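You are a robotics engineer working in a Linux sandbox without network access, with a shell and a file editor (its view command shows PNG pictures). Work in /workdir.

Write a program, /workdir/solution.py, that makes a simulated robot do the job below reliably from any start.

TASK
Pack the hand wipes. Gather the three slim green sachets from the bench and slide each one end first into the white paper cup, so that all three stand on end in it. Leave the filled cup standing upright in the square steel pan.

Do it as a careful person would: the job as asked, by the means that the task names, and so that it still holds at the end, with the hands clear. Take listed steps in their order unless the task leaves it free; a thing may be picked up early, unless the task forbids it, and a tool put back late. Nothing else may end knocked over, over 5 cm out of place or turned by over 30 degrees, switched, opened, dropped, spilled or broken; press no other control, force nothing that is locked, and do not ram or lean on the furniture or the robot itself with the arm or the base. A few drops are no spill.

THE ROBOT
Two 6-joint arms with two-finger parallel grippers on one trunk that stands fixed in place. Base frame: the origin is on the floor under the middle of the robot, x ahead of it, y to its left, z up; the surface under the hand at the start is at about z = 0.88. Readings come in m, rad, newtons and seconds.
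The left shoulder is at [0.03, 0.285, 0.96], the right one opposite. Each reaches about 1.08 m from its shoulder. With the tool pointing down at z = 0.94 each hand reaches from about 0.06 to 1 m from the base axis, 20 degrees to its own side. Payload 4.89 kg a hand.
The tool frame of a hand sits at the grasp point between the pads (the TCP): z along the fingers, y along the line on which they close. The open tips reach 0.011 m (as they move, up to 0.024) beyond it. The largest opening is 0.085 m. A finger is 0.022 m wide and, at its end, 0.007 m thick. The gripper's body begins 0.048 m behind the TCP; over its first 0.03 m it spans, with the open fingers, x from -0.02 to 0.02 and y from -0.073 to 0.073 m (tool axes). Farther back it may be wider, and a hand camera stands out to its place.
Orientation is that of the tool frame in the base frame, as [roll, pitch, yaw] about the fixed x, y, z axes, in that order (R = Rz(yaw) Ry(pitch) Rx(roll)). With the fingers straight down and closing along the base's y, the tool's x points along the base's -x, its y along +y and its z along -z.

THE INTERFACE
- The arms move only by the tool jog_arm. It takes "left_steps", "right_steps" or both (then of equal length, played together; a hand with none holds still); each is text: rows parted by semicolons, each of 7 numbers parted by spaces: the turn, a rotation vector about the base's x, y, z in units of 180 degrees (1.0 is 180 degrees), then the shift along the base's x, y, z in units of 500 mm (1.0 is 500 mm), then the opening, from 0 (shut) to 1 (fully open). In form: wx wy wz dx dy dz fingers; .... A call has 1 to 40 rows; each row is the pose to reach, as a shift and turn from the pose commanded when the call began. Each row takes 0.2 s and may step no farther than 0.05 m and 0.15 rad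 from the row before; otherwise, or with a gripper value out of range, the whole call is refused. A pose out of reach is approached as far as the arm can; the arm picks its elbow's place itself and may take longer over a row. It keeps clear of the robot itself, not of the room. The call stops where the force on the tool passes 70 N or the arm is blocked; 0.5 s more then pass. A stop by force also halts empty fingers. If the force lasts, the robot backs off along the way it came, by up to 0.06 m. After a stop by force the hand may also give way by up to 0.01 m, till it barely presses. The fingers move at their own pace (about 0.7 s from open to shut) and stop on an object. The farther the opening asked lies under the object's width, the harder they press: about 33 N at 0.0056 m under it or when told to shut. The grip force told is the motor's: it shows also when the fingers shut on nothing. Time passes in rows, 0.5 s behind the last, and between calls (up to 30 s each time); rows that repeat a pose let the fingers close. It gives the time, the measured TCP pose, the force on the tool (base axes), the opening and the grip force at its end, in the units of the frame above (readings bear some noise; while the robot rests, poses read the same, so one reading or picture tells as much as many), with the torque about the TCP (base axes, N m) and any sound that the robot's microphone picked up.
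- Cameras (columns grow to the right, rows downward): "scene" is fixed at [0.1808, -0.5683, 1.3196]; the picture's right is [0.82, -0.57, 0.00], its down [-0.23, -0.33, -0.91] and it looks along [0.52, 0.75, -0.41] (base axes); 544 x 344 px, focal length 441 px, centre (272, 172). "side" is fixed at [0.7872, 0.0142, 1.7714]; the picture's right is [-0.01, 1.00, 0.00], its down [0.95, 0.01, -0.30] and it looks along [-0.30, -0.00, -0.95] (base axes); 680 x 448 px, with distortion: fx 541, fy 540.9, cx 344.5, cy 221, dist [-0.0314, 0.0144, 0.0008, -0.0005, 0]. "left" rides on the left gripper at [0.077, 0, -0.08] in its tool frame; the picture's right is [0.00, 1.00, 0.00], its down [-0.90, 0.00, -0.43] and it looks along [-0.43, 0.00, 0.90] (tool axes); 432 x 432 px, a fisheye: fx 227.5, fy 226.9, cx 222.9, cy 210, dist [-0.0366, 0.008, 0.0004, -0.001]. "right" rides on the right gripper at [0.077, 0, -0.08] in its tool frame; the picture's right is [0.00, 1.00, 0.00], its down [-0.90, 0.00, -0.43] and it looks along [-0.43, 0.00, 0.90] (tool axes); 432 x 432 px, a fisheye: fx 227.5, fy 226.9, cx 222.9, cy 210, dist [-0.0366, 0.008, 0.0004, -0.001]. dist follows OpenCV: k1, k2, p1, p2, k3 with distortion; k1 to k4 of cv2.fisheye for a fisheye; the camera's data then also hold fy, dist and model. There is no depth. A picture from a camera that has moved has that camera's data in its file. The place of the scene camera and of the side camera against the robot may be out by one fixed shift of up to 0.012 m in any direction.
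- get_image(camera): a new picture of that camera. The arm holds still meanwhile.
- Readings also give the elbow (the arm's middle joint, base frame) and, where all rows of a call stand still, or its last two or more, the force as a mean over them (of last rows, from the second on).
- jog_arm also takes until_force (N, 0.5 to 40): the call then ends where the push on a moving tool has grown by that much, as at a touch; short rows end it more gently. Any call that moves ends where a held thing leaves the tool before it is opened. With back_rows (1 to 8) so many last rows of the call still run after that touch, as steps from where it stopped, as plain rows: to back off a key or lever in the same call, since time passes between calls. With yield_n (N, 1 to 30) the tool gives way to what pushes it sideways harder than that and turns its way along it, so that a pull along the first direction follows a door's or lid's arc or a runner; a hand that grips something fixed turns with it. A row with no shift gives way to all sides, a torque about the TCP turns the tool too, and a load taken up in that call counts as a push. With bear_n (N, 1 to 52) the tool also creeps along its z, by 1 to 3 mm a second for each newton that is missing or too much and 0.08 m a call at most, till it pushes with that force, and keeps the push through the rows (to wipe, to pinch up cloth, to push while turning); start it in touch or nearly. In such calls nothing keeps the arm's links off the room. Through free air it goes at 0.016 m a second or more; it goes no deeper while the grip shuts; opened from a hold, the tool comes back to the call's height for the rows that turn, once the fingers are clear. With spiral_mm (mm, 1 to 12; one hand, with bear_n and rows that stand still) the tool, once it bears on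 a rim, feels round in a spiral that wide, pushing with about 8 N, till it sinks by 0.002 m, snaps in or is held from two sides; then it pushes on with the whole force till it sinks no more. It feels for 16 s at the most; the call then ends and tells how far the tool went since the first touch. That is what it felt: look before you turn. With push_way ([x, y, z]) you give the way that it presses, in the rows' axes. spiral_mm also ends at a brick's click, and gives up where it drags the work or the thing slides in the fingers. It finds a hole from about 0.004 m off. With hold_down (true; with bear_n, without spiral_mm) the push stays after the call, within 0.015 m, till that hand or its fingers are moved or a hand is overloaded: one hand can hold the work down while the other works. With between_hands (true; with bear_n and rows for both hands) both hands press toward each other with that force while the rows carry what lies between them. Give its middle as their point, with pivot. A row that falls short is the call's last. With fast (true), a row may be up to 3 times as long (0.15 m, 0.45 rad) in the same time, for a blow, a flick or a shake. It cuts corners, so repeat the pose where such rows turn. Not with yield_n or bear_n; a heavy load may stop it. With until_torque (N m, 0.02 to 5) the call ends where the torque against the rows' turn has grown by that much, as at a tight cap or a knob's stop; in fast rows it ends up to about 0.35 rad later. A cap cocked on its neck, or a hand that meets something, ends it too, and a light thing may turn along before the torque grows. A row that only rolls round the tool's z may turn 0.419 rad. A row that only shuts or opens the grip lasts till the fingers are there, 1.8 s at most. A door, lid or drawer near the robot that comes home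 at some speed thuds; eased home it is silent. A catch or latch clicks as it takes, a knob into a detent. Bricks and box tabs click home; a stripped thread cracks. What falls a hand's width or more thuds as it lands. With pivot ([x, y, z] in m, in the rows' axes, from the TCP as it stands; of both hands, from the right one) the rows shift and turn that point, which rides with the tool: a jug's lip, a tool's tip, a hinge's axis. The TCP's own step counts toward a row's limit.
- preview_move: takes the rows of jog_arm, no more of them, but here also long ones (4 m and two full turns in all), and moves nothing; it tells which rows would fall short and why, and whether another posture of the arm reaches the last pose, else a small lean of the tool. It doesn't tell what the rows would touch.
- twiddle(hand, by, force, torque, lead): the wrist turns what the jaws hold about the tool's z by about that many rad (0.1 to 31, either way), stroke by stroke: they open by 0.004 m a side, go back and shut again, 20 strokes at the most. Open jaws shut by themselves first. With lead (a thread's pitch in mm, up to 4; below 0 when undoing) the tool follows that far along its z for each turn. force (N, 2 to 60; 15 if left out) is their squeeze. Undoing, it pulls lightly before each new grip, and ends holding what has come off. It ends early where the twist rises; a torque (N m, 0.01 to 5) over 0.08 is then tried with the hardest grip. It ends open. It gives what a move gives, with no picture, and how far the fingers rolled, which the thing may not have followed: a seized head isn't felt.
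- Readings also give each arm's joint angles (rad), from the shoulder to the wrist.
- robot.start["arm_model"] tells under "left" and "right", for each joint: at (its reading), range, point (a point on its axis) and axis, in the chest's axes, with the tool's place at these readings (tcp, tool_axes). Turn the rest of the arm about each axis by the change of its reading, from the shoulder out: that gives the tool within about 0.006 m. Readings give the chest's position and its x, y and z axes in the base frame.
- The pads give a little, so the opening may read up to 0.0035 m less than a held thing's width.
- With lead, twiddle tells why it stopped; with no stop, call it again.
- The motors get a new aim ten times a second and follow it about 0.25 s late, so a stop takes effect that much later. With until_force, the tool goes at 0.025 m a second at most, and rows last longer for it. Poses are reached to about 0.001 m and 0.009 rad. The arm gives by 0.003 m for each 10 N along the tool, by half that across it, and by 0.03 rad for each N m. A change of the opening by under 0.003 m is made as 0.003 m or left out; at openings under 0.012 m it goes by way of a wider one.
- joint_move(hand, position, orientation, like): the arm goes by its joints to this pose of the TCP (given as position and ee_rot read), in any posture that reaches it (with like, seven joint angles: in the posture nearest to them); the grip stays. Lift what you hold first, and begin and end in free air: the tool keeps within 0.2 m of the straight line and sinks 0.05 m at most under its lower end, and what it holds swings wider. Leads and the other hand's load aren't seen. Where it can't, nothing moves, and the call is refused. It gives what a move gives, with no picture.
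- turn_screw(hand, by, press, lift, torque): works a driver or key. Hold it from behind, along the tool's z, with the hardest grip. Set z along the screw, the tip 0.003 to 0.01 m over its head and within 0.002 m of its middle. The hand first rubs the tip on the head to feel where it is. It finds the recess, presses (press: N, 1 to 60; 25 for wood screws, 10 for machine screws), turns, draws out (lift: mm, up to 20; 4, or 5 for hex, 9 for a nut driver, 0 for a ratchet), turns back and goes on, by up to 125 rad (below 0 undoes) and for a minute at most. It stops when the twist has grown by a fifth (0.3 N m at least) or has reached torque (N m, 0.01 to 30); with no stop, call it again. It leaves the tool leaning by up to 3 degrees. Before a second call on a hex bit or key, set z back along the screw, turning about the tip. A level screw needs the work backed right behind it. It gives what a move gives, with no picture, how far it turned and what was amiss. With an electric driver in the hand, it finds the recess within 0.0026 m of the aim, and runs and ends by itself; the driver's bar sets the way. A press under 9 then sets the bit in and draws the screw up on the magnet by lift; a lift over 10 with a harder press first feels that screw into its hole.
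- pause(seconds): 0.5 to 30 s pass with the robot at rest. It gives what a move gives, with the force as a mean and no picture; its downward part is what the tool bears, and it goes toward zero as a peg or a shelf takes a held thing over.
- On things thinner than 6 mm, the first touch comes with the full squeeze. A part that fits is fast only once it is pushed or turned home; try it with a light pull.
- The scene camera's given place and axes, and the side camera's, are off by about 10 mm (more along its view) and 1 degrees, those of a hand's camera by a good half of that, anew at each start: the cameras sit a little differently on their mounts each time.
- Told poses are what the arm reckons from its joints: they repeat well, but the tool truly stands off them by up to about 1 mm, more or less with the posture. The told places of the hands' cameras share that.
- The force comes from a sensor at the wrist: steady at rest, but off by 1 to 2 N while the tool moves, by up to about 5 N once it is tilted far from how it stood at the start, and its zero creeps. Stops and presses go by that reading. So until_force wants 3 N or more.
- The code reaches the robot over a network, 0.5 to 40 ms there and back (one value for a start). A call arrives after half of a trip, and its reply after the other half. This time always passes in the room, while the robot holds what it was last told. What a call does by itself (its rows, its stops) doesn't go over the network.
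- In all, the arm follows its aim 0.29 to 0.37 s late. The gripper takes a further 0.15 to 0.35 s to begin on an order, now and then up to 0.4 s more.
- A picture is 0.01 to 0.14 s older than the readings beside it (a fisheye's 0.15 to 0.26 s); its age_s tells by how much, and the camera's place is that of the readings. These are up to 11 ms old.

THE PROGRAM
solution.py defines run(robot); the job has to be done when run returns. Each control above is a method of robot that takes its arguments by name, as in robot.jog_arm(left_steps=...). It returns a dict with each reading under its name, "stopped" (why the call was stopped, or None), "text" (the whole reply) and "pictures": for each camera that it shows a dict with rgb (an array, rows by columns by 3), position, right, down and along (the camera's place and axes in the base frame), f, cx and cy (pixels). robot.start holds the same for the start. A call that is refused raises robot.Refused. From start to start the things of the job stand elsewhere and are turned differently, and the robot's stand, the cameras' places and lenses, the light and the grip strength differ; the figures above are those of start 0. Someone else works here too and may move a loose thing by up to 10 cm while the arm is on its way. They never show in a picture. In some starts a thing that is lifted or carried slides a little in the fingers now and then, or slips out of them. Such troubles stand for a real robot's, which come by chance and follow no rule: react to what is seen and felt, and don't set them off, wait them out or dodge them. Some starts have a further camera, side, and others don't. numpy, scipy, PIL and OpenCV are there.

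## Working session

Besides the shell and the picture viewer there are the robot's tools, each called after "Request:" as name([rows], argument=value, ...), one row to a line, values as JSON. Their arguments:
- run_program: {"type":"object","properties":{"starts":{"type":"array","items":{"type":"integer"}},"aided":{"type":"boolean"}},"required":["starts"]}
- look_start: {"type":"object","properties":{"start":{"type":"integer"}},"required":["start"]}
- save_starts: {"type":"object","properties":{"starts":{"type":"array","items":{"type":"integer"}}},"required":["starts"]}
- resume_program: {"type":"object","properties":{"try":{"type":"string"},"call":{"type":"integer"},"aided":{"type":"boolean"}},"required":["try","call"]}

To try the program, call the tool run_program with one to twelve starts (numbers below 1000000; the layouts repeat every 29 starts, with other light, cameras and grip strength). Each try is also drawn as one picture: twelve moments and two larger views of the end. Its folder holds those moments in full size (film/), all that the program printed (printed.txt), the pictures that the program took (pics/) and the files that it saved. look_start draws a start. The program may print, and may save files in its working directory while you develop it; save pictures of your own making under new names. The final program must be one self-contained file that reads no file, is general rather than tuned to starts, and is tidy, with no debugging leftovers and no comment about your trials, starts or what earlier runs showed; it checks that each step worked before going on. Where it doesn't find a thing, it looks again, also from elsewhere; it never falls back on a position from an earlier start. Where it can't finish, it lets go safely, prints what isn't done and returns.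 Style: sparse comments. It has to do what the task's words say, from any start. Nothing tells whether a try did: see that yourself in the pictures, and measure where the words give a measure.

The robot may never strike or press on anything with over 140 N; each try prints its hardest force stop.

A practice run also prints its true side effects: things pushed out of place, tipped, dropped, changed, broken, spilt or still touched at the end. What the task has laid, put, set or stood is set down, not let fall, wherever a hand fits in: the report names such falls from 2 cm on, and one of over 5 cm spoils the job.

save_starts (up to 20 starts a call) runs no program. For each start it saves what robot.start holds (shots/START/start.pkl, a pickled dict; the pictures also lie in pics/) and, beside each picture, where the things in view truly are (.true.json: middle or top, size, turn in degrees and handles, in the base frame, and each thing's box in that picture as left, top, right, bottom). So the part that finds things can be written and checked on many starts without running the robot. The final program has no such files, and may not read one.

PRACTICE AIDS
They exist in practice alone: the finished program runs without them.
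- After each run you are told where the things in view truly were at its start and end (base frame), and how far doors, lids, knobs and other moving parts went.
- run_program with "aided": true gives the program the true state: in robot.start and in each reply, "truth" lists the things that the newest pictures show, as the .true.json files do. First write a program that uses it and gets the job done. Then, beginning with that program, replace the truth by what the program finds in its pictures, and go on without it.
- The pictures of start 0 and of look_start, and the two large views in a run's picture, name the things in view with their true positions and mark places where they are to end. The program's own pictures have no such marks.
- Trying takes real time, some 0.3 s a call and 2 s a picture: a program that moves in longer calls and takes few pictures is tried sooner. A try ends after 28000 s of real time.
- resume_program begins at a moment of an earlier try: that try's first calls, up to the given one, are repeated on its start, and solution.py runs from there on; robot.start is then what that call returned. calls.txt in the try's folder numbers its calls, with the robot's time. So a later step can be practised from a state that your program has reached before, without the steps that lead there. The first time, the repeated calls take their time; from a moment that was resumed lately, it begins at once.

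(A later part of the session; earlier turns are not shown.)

```bash
cd /workdir && sed -n 800,1178p solution.py
```

```text
        for name, find, least in (("cup", find_cup, RIM_FOUND), ("pan", find_pan, RIM_FOUND + 0.1)):
            if name in missing:
                place, score = self.locate(find, shots)
                if score > least:
                    setattr(self, name, place)
                    missing.remove(name)
        if "cup" not in missing:
            for shot in shots:
                shot.hide(ring(self.cup, CUP_R, BENCH_Z + CUP_H, 16))
            rough = find_sachets(shots, AREA)
            for place, share in zip(*fit_sachets(shots, rough)) if rough else ():
                if share > 0.45 and all(np.linalg.norm(place[:2] - other[:2]) > 0.02 for other in self.sachets):
                    self.sachets.append(place)
            if len(self.sachets) < 3 - self.packed:
                self.stray = find_stray(shots, AREA, [(self.cup, CUP_BORE)] + [(s, 0.06) for s in self.sachets])
            if self.stray is not None or len(self.sachets) >= 3 - self.packed - self.lost:
                missing.discard("sachets")
        self.note(shots)
        return missing

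    def take_stock(self, shots):
        """Bring the places of things up to date, from more and more viewpoints until all are seen."""
        self.sachets, self.stray, missing = [], None, {"cup", "pan", "sachets"}
        if shots:
            missing = self.read_bench(shots, missing)
        for outward, arm in product((0, 0.15), self.arms):
            if missing:
                missing = self.read_bench(self.survey(arm, self.middle + LEFT * outward * arm.side), missing)
        if missing & {"cup", "pan"}:
            raise Stuck(f"no {' or '.join(sorted(missing - {'sachets'}))} is seen standing on the bench")
        self.lost = max(0, 3 - self.packed - len(self.sachets) - (self.stray is not None))

    def note(self, shots):
        """Keep the left hand's pictures, and the clutter round the cup that they show."""
        self.shots += shots if self.arm is self.arms[0] else []
        if self.cup is not None and self.pan is not None:
            points = find_clutter(self.shots, box_round(self.cup, 0.16))
            self.clutter = points[(np.linalg.norm(points[:, :2] - self.cup[:2], axis=1) > CUP_R + 0.008)
                                  & (np.linalg.norm(points[:, :2] - self.pan[:2], axis=1) > PAN_HALF.max() + 0.02)]

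    def sight_cup(self, shot, search=False):
        """Check the cup's place in a picture. Gives how far it has moved."""
        place, score = fit_rim([shot], cup_rim(self.foot_z + CUP_H), self.cup)
        if search and score < RIM_SURE:
            place, score = max((place, score), find_cup([shot], box_round(self.cup, 0.13)), key=lambda f: f[1])
        if score < RIM_FOUND:
            raise Setback("the cup isn't where it was")
        shift, self.cup = np.linalg.norm(place[:2] - self.cup[:2]), place
        self.note([shot])
        return shift

    def sight_sachet(self, expected, leeway):
        (place,), (share,) = fit_sachets([self.arm.look()], [expected])
        if share < 0.5 or np.linalg.norm(place[:2] - expected[:2]) > leeway:
            raise Setback("the sachet isn't where it was")
        return place

    # ------------------------------------------------------------ planning

    def plan_insert(self, arm, hold):
        room = Room([pan_hull(self.pan)], self.clutter)
        azimuths = rad(np.arange(-90, 91, 10)) if self.lean is None else self.lean + rad(np.arange(-32, 33, 8))
        options = []
        for azimuth in azimuths:
            p, R, _ = insert_pose(self.cup, azimuth, hold, self.packed + self.lost)
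            cost = (room.cost(arm, line(p, R, UP * 0.11, 4), SACHET_W) + 0.3 * abs(azimuth)
                    + 0.5 * max(0, abs(arm.posture(p, R)[1]) - 2.75))
            options.append((cost + (0 if self.lean is None else 15 * (azimuth - self.lean) ** 2), azimuth))
        return min(options)

    def room_round(self, sachet):
        others = [sachet_hull(other) for other in self.sachets if other is not sachet]
        return Room([pan_hull(self.pan), cup_hull(self.cup, BENCH_Z)] + others, self.clutter)

    def plan_pick(self):
        options = []
        for arm, tilt in product(self.arms, rad([43, 38, 32])):
            insertion = self.plan_insert(arm, (tilt, OVERHANG, 0))[0] + 4 * (rad(43) - tilt) + 0.6 * (arm.side < 0)
            for sachet in self.sachets:
                room = self.room_round(sachet)
                for azimuth, back in product(sachet[2] + np.array([0, np.pi]), (0, 0.05)):
                    p, R = pick_pose(sachet, azimuth, tilt)
                    way = UP * 0.11 - heading(azimuth) * back
                    cost = (insertion + room.cost(arm, line(p, R, way), PICK_OPENING) + 4 * back
                            + room.snag(sachet_hull(sachet), way) + self.shunned(p, R))
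                    options.append((cost, arm, sachet, azimuth, tilt, way))
        return cheapest(options)

    def plan_stroke(self, room, points, bear):
        """A level stroke of the shut fingers, bearing on these points or behind them, that takes them into the open."""
        middle, options = points.mean(0), []
        standing = middle[2] > BENCH_Z + 0.01
        for direction, offset in product(rad(np.arange(0, 360, 20)), (0, -0.03, 0.03)):
            way, side = heading(direction), heading(direction + np.pi / 2)
            along, across = (points - middle) @ way, (points - middle) @ side
            lane, stroke = along[np.abs(across - offset) < 0.004], way * STROKE
            gaps = [room.things.query(points + stroke * f)[0].min() for f in np.linspace(0, 1, 6)]
            if len(lane) < 2 or min(gaps) < min(gaps[0], 0.015) - 0.002:
                continue
            start = middle + side * offset + way * (max(lane.max() - 0.015, lane.mean()) if bear else lane.min() - 0.02)
            worth = (40 * min(gaps[-1], 0.06) + way @ unit(self.middle - at_height(middle, 0)) - 20 * abs(offset)
                     + 20 * np.ptp(across) * standing - 100 * max(0, self.middle[0] - middle[0] - stroke[0]))
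            for arm, azimuth, tilt in product(self.arms, rad(np.arange(-90, 91, 30)), rad([10, 30, 50])):
                p, R = tip_pose(start, azimuth, tilt, 0)
                poses = line(p, R, UP * 0.11, 4) + line(p + stroke, R, UP * 0.11, 3) + [(p + stroke / 2, R)]
                options.append((room.cost(arm, poses, 0) + 5 - worth + self.shunned(p, R), arm, p, R, stroke))
        return cheapest(options)

    def plan_carry(self, target):
        room, options = Room([pan_hull(self.pan)], self.clutter), []
        for arm, tilt in product(self.arms, rad([20, 30, 40, 50])):
            ends = []
            for azimuth in rad(np.arange(-80, 81, 10)):
                p, R = cup_pose(target, BENCH_Z + PAN_FLOOR, azimuth, tilt)
                cost = 0.3 * room.cost(arm, line(p, R, UP * 0.12, 2), MAX_OPENING)
                ends.append((cost, azimuth, arm.posture(p, R)[1]))
            for azimuth in rad(np.arange(-80, 81, 10)):
                p, R = cup_pose(self.cup, self.foot_z, azimuth, tilt)
                cost = (room.cost(arm, line(p, R, UP * 0.125, 4), MAX_OPENING) + abs(tilt - rad(30))
                        + 0.6 * (arm.side < 0) + 0.3 * abs(azimuth) + self.shunned(p, R))
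                roll = arm.posture(p, R)[1]
                options += [(cost + more + 0.3 * abs(end - azimuth), arm, azimuth, end, tilt)
                            for more, end, end_roll in ends if abs(end_roll - roll) < 1.5]
        return cheapest(options)

    def shunned(self, p, R):
        """A cost for poses like those that led to a setback."""
        return sum(3.0 for q, S in self.blocked
                   if np.linalg.norm(p - q) < 0.02 and np.linalg.norm(turn_between(R, S)) < 0.4)

    # ------------------------------------------------------------ the steps

    def free(self, sachet):
        """Drag a cramped sachet into the open or, given none, topple the stray one."""
        points = self.stray if sachet is None else sachet_hull(sachet)
        on_end = np.linalg.norm(np.ptp(points, axis=0)) < 0.08
        if sachet is None:
            points = points + UP * (BENCH_Z + (0.02 if on_end else SACHET_W) - points[0, 2])
        plan = self.plan_stroke(self.room_round(sachet), points, bear=not on_end)
        if plan is None:
            raise Stuck("there is no room to get at a sachet")
        arm, p, R, stroke = plan
        self.blocked.append((p, R))
        self.use(arm)
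        arm.rise(TRAVEL_Z)
        arm.go(at_height(p, TRAVEL_Z), R, 0)
        arm.go(p + UP * 0.11)
        if arm.feel(p + UP * 0.004, force=3) > 0.004:
            raise Setback("something is in the way to the sachet")
        if on_end:
            arm.feel(arm.goal_p + stroke)
        else:
            arm.feel(p - UP * 0.006, force=3, stride=0.002)
            arm.move(arm.goal_p + stroke, stride=0.004, bear_n=4, push_way=[0, 0, -1])

    def pick(self, arm, sachet, azimuth, tilt, way):
        """Pinch one end of a sachet by its edges and lift it."""
        self.use(arm)
        p, R = pick_pose(sachet, azimuth, tilt)
        self.blocked.append((p, R))
        arm.rise(TRAVEL_Z)
        arm.go(at_height(p + way, TRAVEL_Z), R, PICK_OPENING)
        arm.go(p + way, rest=2)
        place = self.sight_sachet(np.array([*sachet[:2], azimuth]), 0.012)
        p, R = pick_pose(place, place[2], tilt)
        arm.go(p + way, R)
        if arm.feel(p + way / 4, force=5) > 0.005:
            raise Setback("something is in the way to the sachet")
        self.sight_sachet(place, 0.006)
        if arm.feel(p + UP * 0.006) > 0.004:
            raise Setback("something is in the way to the sachet")
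        if arm.feel(p - UP * 0.007, force=3, stride=0.002) < 0.001:
            arm.move(p)
        arm.grip(PINCH_OPENING)
        self.taken_at = p, R, way, PICK_OPENING
        self.check_grip(SACHET_W, 0.003, "the sachet")
        arm.go(p + way / 4, stride=0.015)
        arm.go(p + way)
        self.check_grip(SACHET_W, 0.003, "the sachet")
        self.sachets = [other for other in self.sachets if other is not sachet]
        return np.array([tilt, OVERHANG, 0])

    def check_grip(self, width, leeway, thing):
        if abs(self.arm.width - width) > leeway:
            raise Setback(f"{thing} isn't in the fingers")

    def watch_sachet(self, hold):
        """A picture with the held sachet masked, and how that sits in the fingers now."""
        self.check_grip(SACHET_W, 0.003, "the sachet")
        shot = self.arm.look()
        for sachet in self.sachets:
            shot.hide(sachet_hull(sachet))
        hold, green = fit_hold(shot, hold)
        if green < 0.5:
            raise Setback("the sachet doesn't sit right in the fingers")
        shot.hide(held_corners(shot, hold))
        return shot, hold

    def release_sachet(self):
        """Let the sachet sink, and narrow the fingers again so that they can't take the cup along by its mouth."""
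        arm = self.arm
        for _ in range(2):
            arm.grip(RELEASE_OPENING)
            arm.go(arm.goal_p + UP * 0.004)
            arm.grip(PINCH_OPENING)
            if arm.width < PINCH_OPENING + 0.002:
                return
        raise Setback("the sachet doesn't sink into the cup")

    def insert(self, hold):
        """Slide the held sachet end first into the cup and let it go."""
        arm, before = self.arm, self.packed + self.lost
        arm.rise(1.06)
        for _ in range(3):
            cost, azimuth = self.plan_insert(arm, hold)
            if cost > COST_LIMIT:
                raise Setback("this hand can't reach into the cup")
            p, R, gap = insert_pose(self.cup, azimuth, hold, before)
            arm.go(p + UP * (CUP_H - CUP_FLOOR - gap + 0.02) - heading(azimuth) * 0.085, R, rest=2)
            pitch = hold[0]
            shot, hold = self.watch_sachet(hold)
            if self.sight_cup(shot, search=True) < 0.015 and abs(hold[0] - pitch) < rad(8):
                break
        p, R, gap = insert_pose(self.cup, azimuth, hold, before)
        lift = UP * (CUP_H - CUP_FLOOR - gap + 0.02)
        arm.go(p + lift, R, rest=2)
        shot = arm.look()
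        shot.hide(held_corners(shot, hold))
        self.sight_cup(shot)
        p, R, _ = insert_pose(self.cup, azimuth, hold, before)
        arm.go(p + lift, R)
        short = arm.feel(p)
        slipped_in = short < lift[2] / 2 and arm.width < PINCH_OPENING + 0.002
        if not slipped_in:
            self.check_grip(SACHET_W, 0.003, "the sachet")
            if short > 0.012:
                raise Setback("the sachet doesn't slide into the cup")
            self.release_sachet()
        self.taken_at = None
        arm.go(p + UP * 0.05, stride=0.015)
        arm.go(p + UP * 0.06 - heading(azimuth) * 0.02, opening=MAX_OPENING, rest=4)
        shot = arm.look()
        self.packed, self.lean = self.packed + 1, azimuth
        self.sight_cup(shot)
        if green_inside(shot, self.cup, BENCH_Z + CUP_H) < 0.03:
            self.packed = 0
            raise Setback("no sachet is seen in the cup")

    def grasp_cup(self, arm, azimuth, end, tilt):
        """Take the cup by its rim and lift it. Gives the tool's azimuth and tilt for setting it down."""
        self.use(arm)
        arm.rise(TRAVEL_Z)
        for height in (0.11, 0.045):
            p, R = cup_pose(self.cup, self.foot_z, azimuth, tilt)
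            arm.go(p + UP * height, R, MAX_OPENING, rest=2)
            self.sight_cup(arm.look())
        p, R = cup_pose(self.cup, self.foot_z, azimuth, tilt)
        self.blocked.append((p, R))
        arm.go(p + UP * 0.045)
        if arm.feel(p) > 0.005:
            raise Setback("something is in the way to the cup")
        arm.grip(CUP_OPENING)
        self.taken_at = p, R, UP * 0.125, MAX_OPENING
        self.check_grip(0.074, 0.005, "the cup")
        self.blocked.pop()
        arm.go(p + UP * 0.125, stride=0.02)
        return end, tilt

    def look_past_cup(self, grasp):
        """A picture with the held cup masked; `grasp` leads from the cup's foot to the tool."""
        self.check_grip(0.074, 0.005, "the cup")
        shot = self.arm.look()
        foot = shot.p - grasp
        shot.hide(cup_hull(foot, foot[2])[::9])
        return shot

    def set_cup_down(self, azimuth, tilt):
        """Carry the held cup over the pan, lower it onto the floor and let it go."""
        arm, floor = self.arm, BENCH_Z + PAN_FLOOR
        grasp, R = cup_pose((0, 0), 0, azimuth, tilt)
        for short in (0.135, 0.09):
            arm.go(at_height(self.pan, floor + 0.121) + grasp - heading(azimuth) * short, R, stride=0.025, rest=2)
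            shot = self.look_past_cup(grasp)
            place, score = find_pan([shot], box_round(self.pan, 0.13))
            if score > (RIM_FOUND if np.linalg.norm(place[:2] - self.pan[:2]) < 0.012 else RIM_SURE):
                break
        else:
            raise Setback("the pan isn't where it was")
        self.pan, p = place, at_height(place, floor) + grasp
        if min(arm.posture(q, R)[0] for q in (p, p + UP * 0.121)) < 0:
            raise Setback("this hand can't reach the pan")
        arm.go(p + UP * 0.121, stride=0.025)
        if arm.feel(p + UP * 0.02, force=3) < 0.004:
            arm.feel(p - UP * 0.01, force=3, stride=0.003)
        if not -0.008 < arm.p[2] - p[2] < 0.025:
            raise Setback("the cup doesn't come to stand on the pan's floor")
        if fit_rim([self.look_past_cup(grasp)], pan_rim(), self.pan, turning=True)[1] < 0.3:
            raise Setback("the pan isn't round the cup")
        arm.grip(MAX_OPENING)
        self.taken_at = None
        arm.go(p + UP * 0.1, stride=0.02, rest=2)
        shot = arm.look()
        place, score = fit_rim([shot], cup_rim(floor + CUP_H), self.pan, 0.012)
        self.stowed = score > RIM_FOUND and green_inside(shot, place, floor + CUP_H) > 0.03
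        arm.go(p + UP * 0.17 - heading(azimuth) * 0.08)

    def fetch_cup(self):
        """Stand the cup where the sachets lay, within reach of both hands."""
        plan = self.plan_carry(self.middle)
        if plan is None:
            raise Setback("there is no room to take the cup")
        p, R = cup_pose(self.middle, BENCH_Z, *self.grasp_cup(*plan))
        self.taken_at = p, R, UP * 0.125, MAX_OPENING
        self.let_go()

    def let_go(self):
        """Put what is held back where it was taken, and lift the hand clear."""
        arm = self.arm
        arm.move(rest=3)
        if self.taken_at and arm.width > arm.opening + 0.001:
            p, R, way, opening = self.taken_at
            if np.linalg.norm(at_height(arm.p - p, 0)) > 0.01:
                arm.rise(TRAVEL_Z + 0.01)
                arm.move(at_height(p + way, TRAVEL_Z + 0.01), R, stride=0.025)
                arm.move(p + way, stride=0.02)
            if arm.feel(p - UP * 0.002, force=3) > 0.025:
                raise Stuck("what the hand holds can't be put back")
            arm.grip(opening)
            arm.move(p + way, stride=0.02)
        self.taken_at = None
        arm.rise(TRAVEL_Z)

    def pack(self):
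        while self.sachets:
            plan = self.plan_pick()
            if plan is None:
                self.free(self.sachets[0])
                return
            self.insert(self.pick(*plan))
            self.blocked.pop()

    def work(self):
        shots = self.calibrate()
        for _ in range(14):
            try:
                self.take_stock(shots)
                if self.sachets:
                    self.pack()
                elif self.stray is not None:
                    self.free(None)
                elif plan := self.plan_carry(self.pan):
                    self.set_cup_down(*self.grasp_cup(*plan))
                    return
                else:
                    self.fetch_cup()
            except Setback as setback:
                print(f"Looking again: {setback}.")
                self.let_go()
            shots = []
        raise Stuck("too many setbacks")


def cheapest(options):
    cost, *choice = min(options, key=lambda option: option[0], default=(np.inf,))
    return choice if cost < COST_LIMIT else None


def run(robot):
    job = Job(robot)
    try:
        job.work()
    except (Setback, Stuck, robot.Refused) as trouble:
        print(f"Stopped: {trouble}.")
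        with suppress(Stuck, robot.Refused):
            job.let_go()
    if job.packed < 3:
        print(f"Not done: only {job.packed} of the 3 sachets are known to be in the cup.")
    if not job.stowed:
        print("Not done: the filled cup wasn't seen standing in the pan.")
```

Request:
run_program(starts=[203,204,205,212,213,214,215,216,217,218,219,226], aided=false)

```text
start 203: the program ran to its end; ended at 277 s after 136 calls; force stops 0; side effects: none; picture: runs/028_start203/film.png
truly, at the start (base frame, m): wipe sachet middle [0.581, -0.22, 0.882], turned -90.0 degrees; wipes cup top [0.746, -0.078, 0.886], turned 63.0 degrees; wipe sachet middle [0.581, -0.04, 0.882], turned -90.0 degrees; wipe sachet middle [0.581, -0.13, 0.882], turned -90.0 degrees; paper cup middle [0.746, -0.078, 0.934], turned 63.0 degrees; steel pan top [0.695, 0.223, 0.884], turned -9.0 degrees; steel food pan middle [0.695, 0.223, 0.93], turned -9.0 degrees
truly, at the end (base frame, m): wipe sachet middle [0.709, 0.23, 0.939], turned 119.0 degrees; wipes cup top [0.695, 0.223, 0.89], turned 93.0 degrees; wipe sachet middle [0.7, 0.227, 0.939], turned 119.0 degrees; wipe sachet middle [0.704, 0.229, 0.939], turned 119.0 degrees; paper cup middle [0.695, 0.223, 0.938], turned 93.0 degrees; steel pan top [0.695, 0.223, 0.884], turned -9.0 degrees; steel food pan middle [0.695, 0.223, 0.93], turned -9.0 degrees; dish brush middle [0.615, -0.67, 0.9], turned -90.0 degrees; top utensil cabinet drawer middle [0.738, 0.215, 0.749], slid to 0.0 (shut 0.0, open 0.475)
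truly, parts that move: supplies cabinet drawer slides from 0 (shut) to 475 (open) mm: 0 at the start, 0 to 0 on the way, 0 at the end; top utensil cabinet drawer slides from 0 (shut) to 475 (open) mm: 0 at the start, 0 to 0 on the way, 0 at the end; second utensil cabinet drawer slides from 0 (shut) to 475 (open) mm: 0 at the start, 0 to 0 on the way, 0 at the end

start 204: the program ran to its end; ended at 274 s after 136 calls; force stops 0; side effects: none; picture: runs/028_start204/film.png
truly, at the start (base frame, m): wipe sachet middle [0.581, -0.17, 0.882], turned -90.0 degrees; wipes cup top [0.811, 0.084, 0.886], turned -29.0 degrees; wipe sachet middle [0.581, 0.01, 0.882], turned -90.0 degrees; wipe sachet middle [0.581, -0.08, 0.882], turned -90.0 degrees; paper cup middle [0.811, 0.084, 0.934], turned -29.0 degrees; steel pan top [0.637, 0.189, 0.884], turned -91.0 degrees; steel food pan middle [0.637, 0.189, 0.93], turned -91.0 degrees
truly, at the end (base frame, m): wipe sachet middle [0.651, 0.201, 0.939], turned 131.0 degrees; wipes cup top [0.639, 0.191, 0.89], turned 1.0 degrees; wipe sachet middle [0.643, 0.197, 0.938], turned 131.0 degrees; wipe sachet middle [0.646, 0.199, 0.939], turned 131.0 degrees; paper cup middle [0.639, 0.191, 0.938], turned 1.0 degrees; steel pan top [0.637, 0.189, 0.884], turned -91.0 degrees; steel food pan middle [0.637, 0.189, 0.93], turned -91.0 degrees; dish brush middle [0.615, -0.62, 0.9], turned -90.0 degrees
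truly, parts that move: supplies cabinet drawer slides from 0 (shut) to 475 (open) mm: 0 at the start, 0 to 0 on the way, 0 at the end; top utensil cabinet drawer slides from 0 (shut) to 475 (open) mm: 0 at the start, 0 to 0 on the way, 0 at the end; second utensil cabinet drawer slides from 0 (shut) to 475 (open) mm: 0 at the start, 0 to 0 on the way, 0 at the end

start 205: the program ran to its end; ended at 268 s after 135 calls; force stops 0; side effects: none; picture: runs/028_start205/film.png
truly, at the start (base frame, m): wipe sachet middle [0.681, -0.17, 0.882], turned -90.0 degrees; wipes cup top [0.99, 0.072, 0.886], turned -79.0 degrees; wipe sachet middle [0.681, 0.01, 0.882], turned -90.0 degrees; wipe sachet middle [0.681, -0.08, 0.882], turned -90.0 degrees; paper cup middle [0.99, 0.072, 0.934], turned -79.0 degrees; steel pan top [0.734, 0.295, 0.884], turned 24.0 degrees; steel food pan middle [0.734, 0.295, 0.93], turned 24.0 degrees; top utensil cabinet drawer middle [0.838, 0.265, 0.749], slid to 0.0 (shut 0.0, open 0.475)
truly, at the end (base frame, m): wipe sachet middle [0.744, 0.298, 0.938], turned 76.0 degrees; wipes cup top [0.734, 0.296, 0.89], turned -64.0 degrees; wipe sachet middle [0.74, 0.295, 0.938], turned 76.0 degrees; wipe sachet middle [0.748, 0.293, 0.938], turned 76.0 degrees; paper cup middle [0.734, 0.296, 0.938], turned -64.0 degrees; steel pan top [0.734, 0.295, 0.884], turned 24.0 degrees; steel food pan middle [0.734, 0.295, 0.93], turned 24.0 degrees; top utensil cabinet drawer middle [0.838, 0.265, 0.749], slid to 0.0 (shut 0.0, open 0.475)
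truly, parts that move: top utensil cabinet drawer slides from 0 (shut) to 475 (open) mm: 0 at the start, 0 to 0 on the way, 0 at the end; supplies cabinet drawer slides from 0 (shut) to 475 (open) mm: 0 at the start, 0 to 0 on the way, 0 at the end; spray bottle trigger turns from 0 (shut) to 20 (open) degrees: -0 at the start, -0 to -0 on the way, -0 at the end; second utensil cabinet drawer slides from 0 (shut) to 475 (open) mm: 0 at the start, 0 to 0 on the way, 0 at the end

start 212: the program ran to its end; ended at 281 s after 141 calls; force stops 0; side effects: none; picture: runs/028_start212/film.png
truly, at the start (base frame, m): wipe sachet middle [0.631, -0.12, 0.882], turned -90.0 degrees; wipes cup top [0.858, 0.029, 0.886], turned -25.0 degrees; wipe sachet middle [0.631, 0.06, 0.882], turned -90.0 degrees; wipe sachet middle [0.631, -0.03, 0.882], turned -90.0 degrees; paper cup middle [0.858, 0.029, 0.934], turned -25.0 degrees; steel pan top [0.727, 0.35, 0.884], turned -63.0 degrees; steel food pan middle [0.727, 0.35, 0.93], turned -63.0 degrees; top utensil cabinet drawer middle [0.788, 0.315, 0.749], slid to 0.0 (shut 0.0, open 0.475)
truly, at the end (base frame, m): wipe sachet middle [0.737, 0.36, 0.938], turned 124.0 degrees; wipes cup top [0.728, 0.352, 0.89], turned -5.0 degrees; wipe sachet middle [0.731, 0.355, 0.938], turned 124.0 degrees; wipe sachet middle [0.734, 0.358, 0.938], turned 124.0 degrees; paper cup middle [0.728, 0.352, 0.938], turned -5.0 degrees; steel pan top [0.727, 0.35, 0.884], turned -63.0 degrees; steel food pan middle [0.727, 0.35, 0.93], turned -63.0 degrees; dish brush middle [0.665, -0.57, 0.9], turned -90.0 degrees; top utensil cabinet drawer middle [0.788, 0.315, 0.749], slid to 0.0 (shut 0.0, open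 0.475)
truly, parts that move: top utensil cabinet drawer slides from 0 (shut) to 475 (open) mm: 0 at the start, 0 to 0 on the way, 0 at the end; dial turns from 0 (shut) to 355 (open) degrees: 0 at the start, 0 to 0 on the way, 0 at the end; supplies cabinet drawer slides from 0 (shut) to 475 (open) mm: 0 at the start, 0 to 0 on the way, 0 at the end; spray bottle trigger turns from 0 (shut) to 20 (open) degrees: -0 at the start, -0 to -0 on the way, -0 at the end; second utensil cabinet drawer slides from 0 (shut) to 475 (open) mm: 0 at the start, 0 to 0 on the way, 0 at the end

start 213: the program ran to its end; ended at 275 s after 134 calls; force stops 0; side effects: none; picture: runs/028_start213/film.png
truly, at the start (base frame, m): wipe sachet middle [0.581, -0.12, 0.882], turned -90.0 degrees; wipes cup top [0.782, -0.059, 0.886], turned -81.0 degrees; wipe sachet middle [0.581, 0.06, 0.882], turned -90.0 degrees; wipe sachet middle [0.581, -0.03, 0.882], turned -90.0 degrees; paper cup middle [0.782, -0.059, 0.934], turned -81.0 degrees; steel pan top [0.646, 0.468, 0.884], turned 179.0 degrees; steel food pan middle [0.646, 0.468, 0.93], turned 179.0 degrees; top utensil cabinet drawer middle [0.738, 0.315, 0.749], slid to 0.0 (shut 0.0, open 0.475); dinner plate middle [0.895, -0.28, 0.892], turned -90.0 degrees
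truly, at the end (base frame, m): wipe sachet middle [0.656, 0.48, 0.938], turned 139.0 degrees; wipes cup top [0.648, 0.469, 0.89], turned -31.0 degrees; wipe sachet middle [0.654, 0.477, 0.938], turned 139.0 degrees; wipe sachet middle [0.651, 0.474, 0.938], turned 139.0 degrees; paper cup middle [0.648, 0.469, 0.938], turned -31.0 degrees; steel pan top [0.646, 0.468, 0.884], turned 179.0 degrees; steel food pan middle [0.646, 0.468, 0.93], turned 179.0 degrees; dish brush middle [0.615, -0.57, 0.9], turned -90.0 degrees; top utensil cabinet drawer middle [0.738, 0.315, 0.749], slid to 0.0 (shut 0.0, open 0.475)
truly, parts that move: top utensil cabinet drawer slides from 0 (shut) to 475 (open) mm: 0 at the start, 0 to 0 on the way, 0 at the end; supplies cabinet drawer slides from 0 (shut) to 475 (open) mm: 0 at the start, 0 to 0 on the way, 0 at the end; spray bottle trigger turns from 0 (shut) to 20 (open) degrees: -0 at the start, -0 to -0 on the way, -0 at the end; second utensil cabinet drawer slides from 0 (shut) to 475 (open) mm: 0 at the start, 0 to 0 on the way, 0 at the end

start 214: the program ran to its end; ended at 292 s after 144 calls; force stops 0; side effects: none; picture: runs/028_start214/film.png
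truly, at the start (base frame, m): wipe sachet middle [0.631, -0.17, 0.882], turned -90.0 degrees; wipes cup top [0.889, 0.002, 0.886], turned -94.0 degrees; wipe sachet middle [0.631, 0.01, 0.882], turned -90.0 degrees; wipe sachet middle [0.631, -0.08, 0.882], turned -90.0 degrees; paper cup middle [0.889, 0.002, 0.934], turned -94.0 degrees; steel pan top [0.786, 0.324, 0.884], turned 127.0 degrees; steel food pan middle [0.786, 0.324, 0.93], turned 127.0 degrees; top utensil cabinet drawer middle [0.788, 0.265, 0.749], slid to 0.0 (shut 0.0, open 0.475)
truly, at the end (base frame, m): wipe sachet middle [0.799, 0.329, 0.938], turned 111.0 degrees; wipes cup top [0.786, 0.324, 0.89], turned -74.0 degrees; wipe sachet middle [0.79, 0.327, 0.938], turned 111.0 degrees; wipe sachet middle [0.795, 0.328, 0.938], turned 111.0 degrees; paper cup middle [0.786, 0.324, 0.938], turned -74.0 degrees; steel pan top [0.786, 0.324, 0.884], turned 127.0 degrees; steel food pan middle [0.786, 0.324, 0.93], turned 127.0 degrees; top utensil cabinet drawer middle [0.788, 0.265, 0.749], slid to 0.0 (shut 0.0, open 0.475); dish brush middle [0.665, -0.62, 0.9], turned -90.0 degrees
truly, parts that move: top utensil cabinet drawer slides from 0 (shut) to 475 (open) mm: 0 at the start, 0 to 0 on the way, 0 at the end; supplies cabinet drawer slides from 0 (shut) to 475 (open) mm: 0 at the start, 0 to 0 on the way, 0 at the end; spray bottle trigger turns from 0 (shut) to 20 (open) degrees: -0 at the start, -0 to -0 on the way, -0 at the end; second utensil cabinet drawer slides from 0 (shut) to 475 (open) mm: 0 at the start, 0 to 0 on the way, 0 at the end

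start 215: the program ran to its end; ended at 277 s after 138 calls; force stops 0; side effects: none; picture: runs/028_start215/film.png
truly, at the start (base frame, m): wipe sachet middle [0.581, -0.12, 0.882], turned -90.0 degrees; wipes cup top [0.811, 0.163, 0.886], turned 62.0 degrees; wipe sachet middle [0.581, 0.06, 0.882], turned -90.0 degrees; wipe sachet middle [0.581, -0.03, 0.882], turned -90.0 degrees; paper cup middle [0.811, 0.163, 0.934], turned 62.0 degrees; steel pan top [0.649, 0.261, 0.884], turned -111.0 degrees; steel food pan middle [0.649, 0.261, 0.93], turned -111.0 degrees; dinner plate middle [0.895, -0.28, 0.892], turned -90.0 degrees; supplies cabinet drawer middle [0.737, -0.215, 0.744], slid to 0.0 (shut 0.0, open 0.475); mug middle [0.82, -0.5, 0.927], turned -130.0 degrees; fork middle [0.942, -0.088, 0.883], turned -88.0 degrees; fork middle [0.95, -0.122, 0.883], turned -93.0 degrees
truly, at the end (base frame, m): wipe sachet middle [0.659, 0.267, 0.938], turned 101.0 degrees; wipes cup top [0.65, 0.263, 0.89], turned 61.0 degrees; wipe sachet middle [0.664, 0.265, 0.938], turned 101.0 degrees; wipe sachet middle [0.655, 0.266, 0.938], turned 101.0 degrees; paper cup middle [0.65, 0.263, 0.938], turned 61.0 degrees; steel pan top [0.649, 0.261, 0.884], turned -111.0 degrees; steel food pan middle [0.649, 0.261, 0.93], turned -111.0 degrees; dish brush middle [0.615, -0.57, 0.9], turned -90.0 degrees; top utensil cabinet drawer middle [0.738, 0.315, 0.749], slid to 0.0 (shut 0.0, open 0.475)
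truly, parts that move: supplies cabinet drawer slides from 0 (shut) to 475 (open) mm: 0 at the start, 0 to 0 on the way, 0 at the end; top utensil cabinet drawer slides from 0 (shut) to 475 (open) mm: 0 at the start, 0 to 0 on the way, 0 at the end; second utensil cabinet drawer slides from 0 (shut) to 475 (open) mm: 0 at the start, 0 to 0 on the way, 0 at the end

start 216: the program ran to its end; ended at 262 s after 132 calls; force stops 0; side effects: none; picture: runs/028_start216/film.png
truly, at the start (base frame, m): wipe sachet middle [0.631, -0.12, 0.882], turned -90.0 degrees; wipes cup top [0.797, 0.156, 0.886], turned -80.0 degrees; wipe sachet middle [0.631, 0.06, 0.882], turned -90.0 degrees; wipe sachet middle [0.631, -0.03, 0.882], turned -90.0 degrees; paper cup middle [0.797, 0.156, 0.934], turned -80.0 degrees; steel pan top [0.722, 0.41, 0.884], turned 73.0 degrees; steel food pan middle [0.722, 0.41, 0.93], turned 73.0 degrees
truly, at the end (base frame, m): wipe sachet middle [0.729, 0.411, 0.938], turned 105.0 degrees; wipes cup top [0.723, 0.409, 0.89], turned -77.0 degrees; wipe sachet middle [0.737, 0.413, 0.938], turned 105.0 degrees; wipe sachet middle [0.732, 0.412, 0.938], turned 105.0 degrees; paper cup middle [0.723, 0.409, 0.938], turned -77.0 degrees; steel pan top [0.722, 0.41, 0.884], turned 73.0 degrees; steel food pan middle [0.722, 0.41, 0.93], turned 73.0 degrees; dish brush middle [0.665, -0.57, 0.9], turned -90.0 degrees; top utensil cabinet drawer middle [0.788, 0.315, 0.749], slid to 0.0 (shut 0.0, open 0.475)
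truly, parts that move: supplies cabinet drawer slides from 0 (shut) to 475 (open) mm: 0 at the start, 0 to 0 on the way, 0 at the end; top utensil cabinet drawer slides from 0 (shut) to 475 (open) mm: 0 at the start, 0 to 0 on the way, 0 at the end; second utensil cabinet drawer slides from 0 (shut) to 475 (open) mm: 0 at the start, 0 to 0 on the way, 0 at the end

start 217: the program ran to its end; ended at 264 s after 133 calls; force stops 0; side effects: none; picture: runs/028_start217/film.png
truly, at the start (base frame, m): wipe sachet middle [0.681, -0.12, 0.882], turned -90.0 degrees; wipes cup top [0.851, 0.158, 0.886], turned -101.0 degrees; wipe sachet middle [0.681, 0.06, 0.882], turned -90.0 degrees; wipe sachet middle [0.681, -0.03, 0.882], turned -90.0 degrees; paper cup middle [0.851, 0.158, 0.934], turned -101.0 degrees; steel pan top [0.659, 0.292, 0.884], turned -11.0 degrees; steel food pan middle [0.659, 0.292, 0.93], turned -11.0 degrees
truly, at the end (base frame, m): wipe sachet middle [0.664, 0.299, 0.938], turned 129.0 degrees; wipes cup top [0.659, 0.293, 0.89], turned -71.0 degrees; wipe sachet middle [0.667, 0.302, 0.938], turned 129.0 degrees; wipe sachet middle [0.671, 0.304, 0.939], turned 129.0 degrees; paper cup middle [0.659, 0.293, 0.938], turned -71.0 degrees; steel pan top [0.659, 0.292, 0.884], turned -11.0 degrees; steel food pan middle [0.659, 0.292, 0.93], turned -11.0 degrees; dish brush middle [0.715, -0.57, 0.9], turned -90.0 degrees
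truly, parts that move: dial turns from 0 (shut) to 355 (open) degrees: 0 at the start, 0 to 0 on the way, 0 at the end; supplies cabinet drawer slides from 0 (shut) to 475 (open) mm: 0 at the start, 0 to 0 on the way, 0 at the end; top utensil cabinet drawer slides from 0 (shut) to 475 (open) mm: 0 at the start, 0 to 0 on the way, 0 at the end; second utensil cabinet drawer slides from 0 (shut) to 475 (open) mm: 0 at the start, 0 to 0 on the way, 0 at the end

start 218: the program ran to its end; ended at 264 s after 131 calls; force stops 0; side effects: none; picture: runs/028_start218/film.png
truly, at the start (base frame, m): wipe sachet middle [0.631, -0.17, 0.882], turned -90.0 degrees; wipes cup top [0.835, 0.161, 0.886], turned -124.0 degrees; wipe sachet middle [0.631, 0.01, 0.882], turned -90.0 degrees; wipe sachet middle [0.631, -0.08, 0.882], turned -90.0 degrees; paper cup middle [0.835, 0.161, 0.934], turned -124.0 degrees; steel pan top [0.596, 0.304, 0.884], turned 97.0 degrees; steel food pan middle [0.596, 0.304, 0.93], turned 97.0 degrees
truly, at the end (base frame, m): wipe sachet middle [0.605, 0.305, 0.938], turned 102.0 degrees; wipes cup top [0.596, 0.303, 0.89], turned -125.0 degrees; wipe sachet middle [0.611, 0.307, 0.939], turned 102.0 degrees; wipe sachet middle [0.601, 0.305, 0.938], turned 102.0 degrees; paper cup middle [0.596, 0.303, 0.938], turned -125.0 degrees; steel pan top [0.596, 0.304, 0.884], turned 97.0 degrees; steel food pan middle [0.596, 0.304, 0.93], turned 97.0 degrees; dish brush middle [0.665, -0.62, 0.9], turned -90.0 degrees
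truly, parts that move: supplies cabinet drawer slides from 0 (shut) to 475 (open) mm: 0 at the start, 0 to 0 on the way, 0 at the end; top utensil cabinet drawer slides from 0 (shut) to 475 (open) mm: 0 at the start, 0 to 0 on the way, 0 at the end; second utensil cabinet drawer slides from 0 (shut) to 475 (open) mm: 0 at the start, 0 to 0 on the way, 0 at the end

start 219: the program ran to its end; ended at 272 s after 140 calls; force stops 0; side effects: none; picture: runs/028_start219/film.png
truly, at the start (base frame, m): wipe sachet middle [0.631, -0.17, 0.882], turned -90.0 degrees; wipes cup top [0.933, -0.056, 0.886], turned -116.0 degrees; wipe sachet middle [0.631, 0.01, 0.882], turned -90.0 degrees; wipe sachet middle [0.631, -0.08, 0.882], turned -90.0 degrees; paper cup middle [0.933, -0.056, 0.934], turned -116.0 degrees; steel pan top [0.715, 0.403, 0.884], turned 164.0 degrees; steel food pan middle [0.715, 0.403, 0.93], turned 164.0 degrees
truly, at the end (base frame, m): wipe sachet middle [0.723, 0.395, 0.938], turned 43.0 degrees; wipes cup top [0.716, 0.403, 0.89], turned -117.0 degrees; wipe sachet middle [0.725, 0.391, 0.938], turned 43.0 degrees; wipe sachet middle [0.717, 0.395, 0.938], turned 43.0 degrees; paper cup middle [0.716, 0.403, 0.938], turned -117.0 degrees; steel pan top [0.715, 0.403, 0.884], turned 164.0 degrees; steel food pan middle [0.715, 0.403, 0.93], turned 164.0 degrees; side plate middle [0.915, 0.669, 0.909], turned -39.0 degrees; side plate middle [0.915, 0.67, 0.902], turned -56.0 degrees; side plate middle [0.915, 0.669, 0.896], turned -73.0 degrees; side plate middle [0.915, 0.67, 0.89], turned -90.0 degrees; dish brush middle [0.665, -0.62, 0.9], turned -90.0 degrees
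truly, parts that move: supplies cabinet drawer slides from 0 (shut) to 475 (open) mm: 0 at the start, 0 to 0 on the way, 0 at the end; top utensil cabinet drawer slides from 0 (shut) to 475 (open) mm: 0 at the start, 0 to 0 on the way, 0 at the end; second utensil cabinet drawer slides from 0 (shut) to 475 (open) mm: 0 at the start, 0 to 0 on the way, 0 at the end; spray bottle trigger turns from 0 (shut) to 20 (open) degrees: -0 at the start, -0 to -0 on the way, -0 at the end

start 226: the program ran to its end; ended at 277 s after 133 calls; force stops 0; side effects: none; picture: runs/028_start226/film.png
truly, at the start (base frame, m): wipe sachet middle [0.631, -0.22, 0.882], turned -90.0 degrees; wipes cup top [0.793, -0.041, 0.886], turned 54.0 degrees; wipe sachet middle [0.631, -0.04, 0.882], turned -90.0 degrees; wipe sachet middle [0.631, -0.13, 0.882], turned -90.0 degrees; paper cup middle [0.793, -0.041, 0.934], turned 54.0 degrees; steel pan top [0.612, 0.245, 0.884], turned 167.0 degrees; steel food pan middle [0.612, 0.245, 0.93], turned 167.0 degrees
truly, at the end (base frame, m): wipe sachet middle [0.62, 0.252, 0.939], turned 122.0 degrees; wipes cup top [0.612, 0.247, 0.89], turned 84.0 degrees; wipe sachet middle [0.616, 0.25, 0.939], turned 122.0 degrees; wipe sachet middle [0.622, 0.256, 0.939], turned 122.0 degrees; paper cup middle [0.612, 0.247, 0.938], turned 84.0 degrees; steel pan top [0.612, 0.245, 0.884], turned 167.0 degrees; steel food pan middle [0.612, 0.245, 0.93], turned 167.0 degrees; dish brush middle [0.665, -0.67, 0.9], turned -90.0 degrees
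truly, parts that move: supplies cabinet drawer slides from 0 (shut) to 475 (open) mm: 0 at the start, 0 to 0 on the way, 0 at the end; top utensil cabinet drawer slides from 0 (shut) to 475 (open) mm: 0 at the start, 0 to 0 on the way, 0 at the end; second utensil cabinet drawer slides from 0 (shut) to 475 (open) mm: 0 at the start, 0 to 0 on the way, 0 at the end
```

```bash
cd /workdir && for d in runs/028_*; do echo "$d: $(cat $d/printed.txt | tr '\n' '|')"; done
```

```text
runs/028_start203: 
runs/028_start204: 
runs/028_start205: 
runs/028_start212: 
runs/028_start213: 
runs/028_start214: 
runs/028_start215: 
runs/028_start216: 
runs/028_start217: 
runs/028_start218: 
runs/028_start219: 
runs/028_start226: 
```

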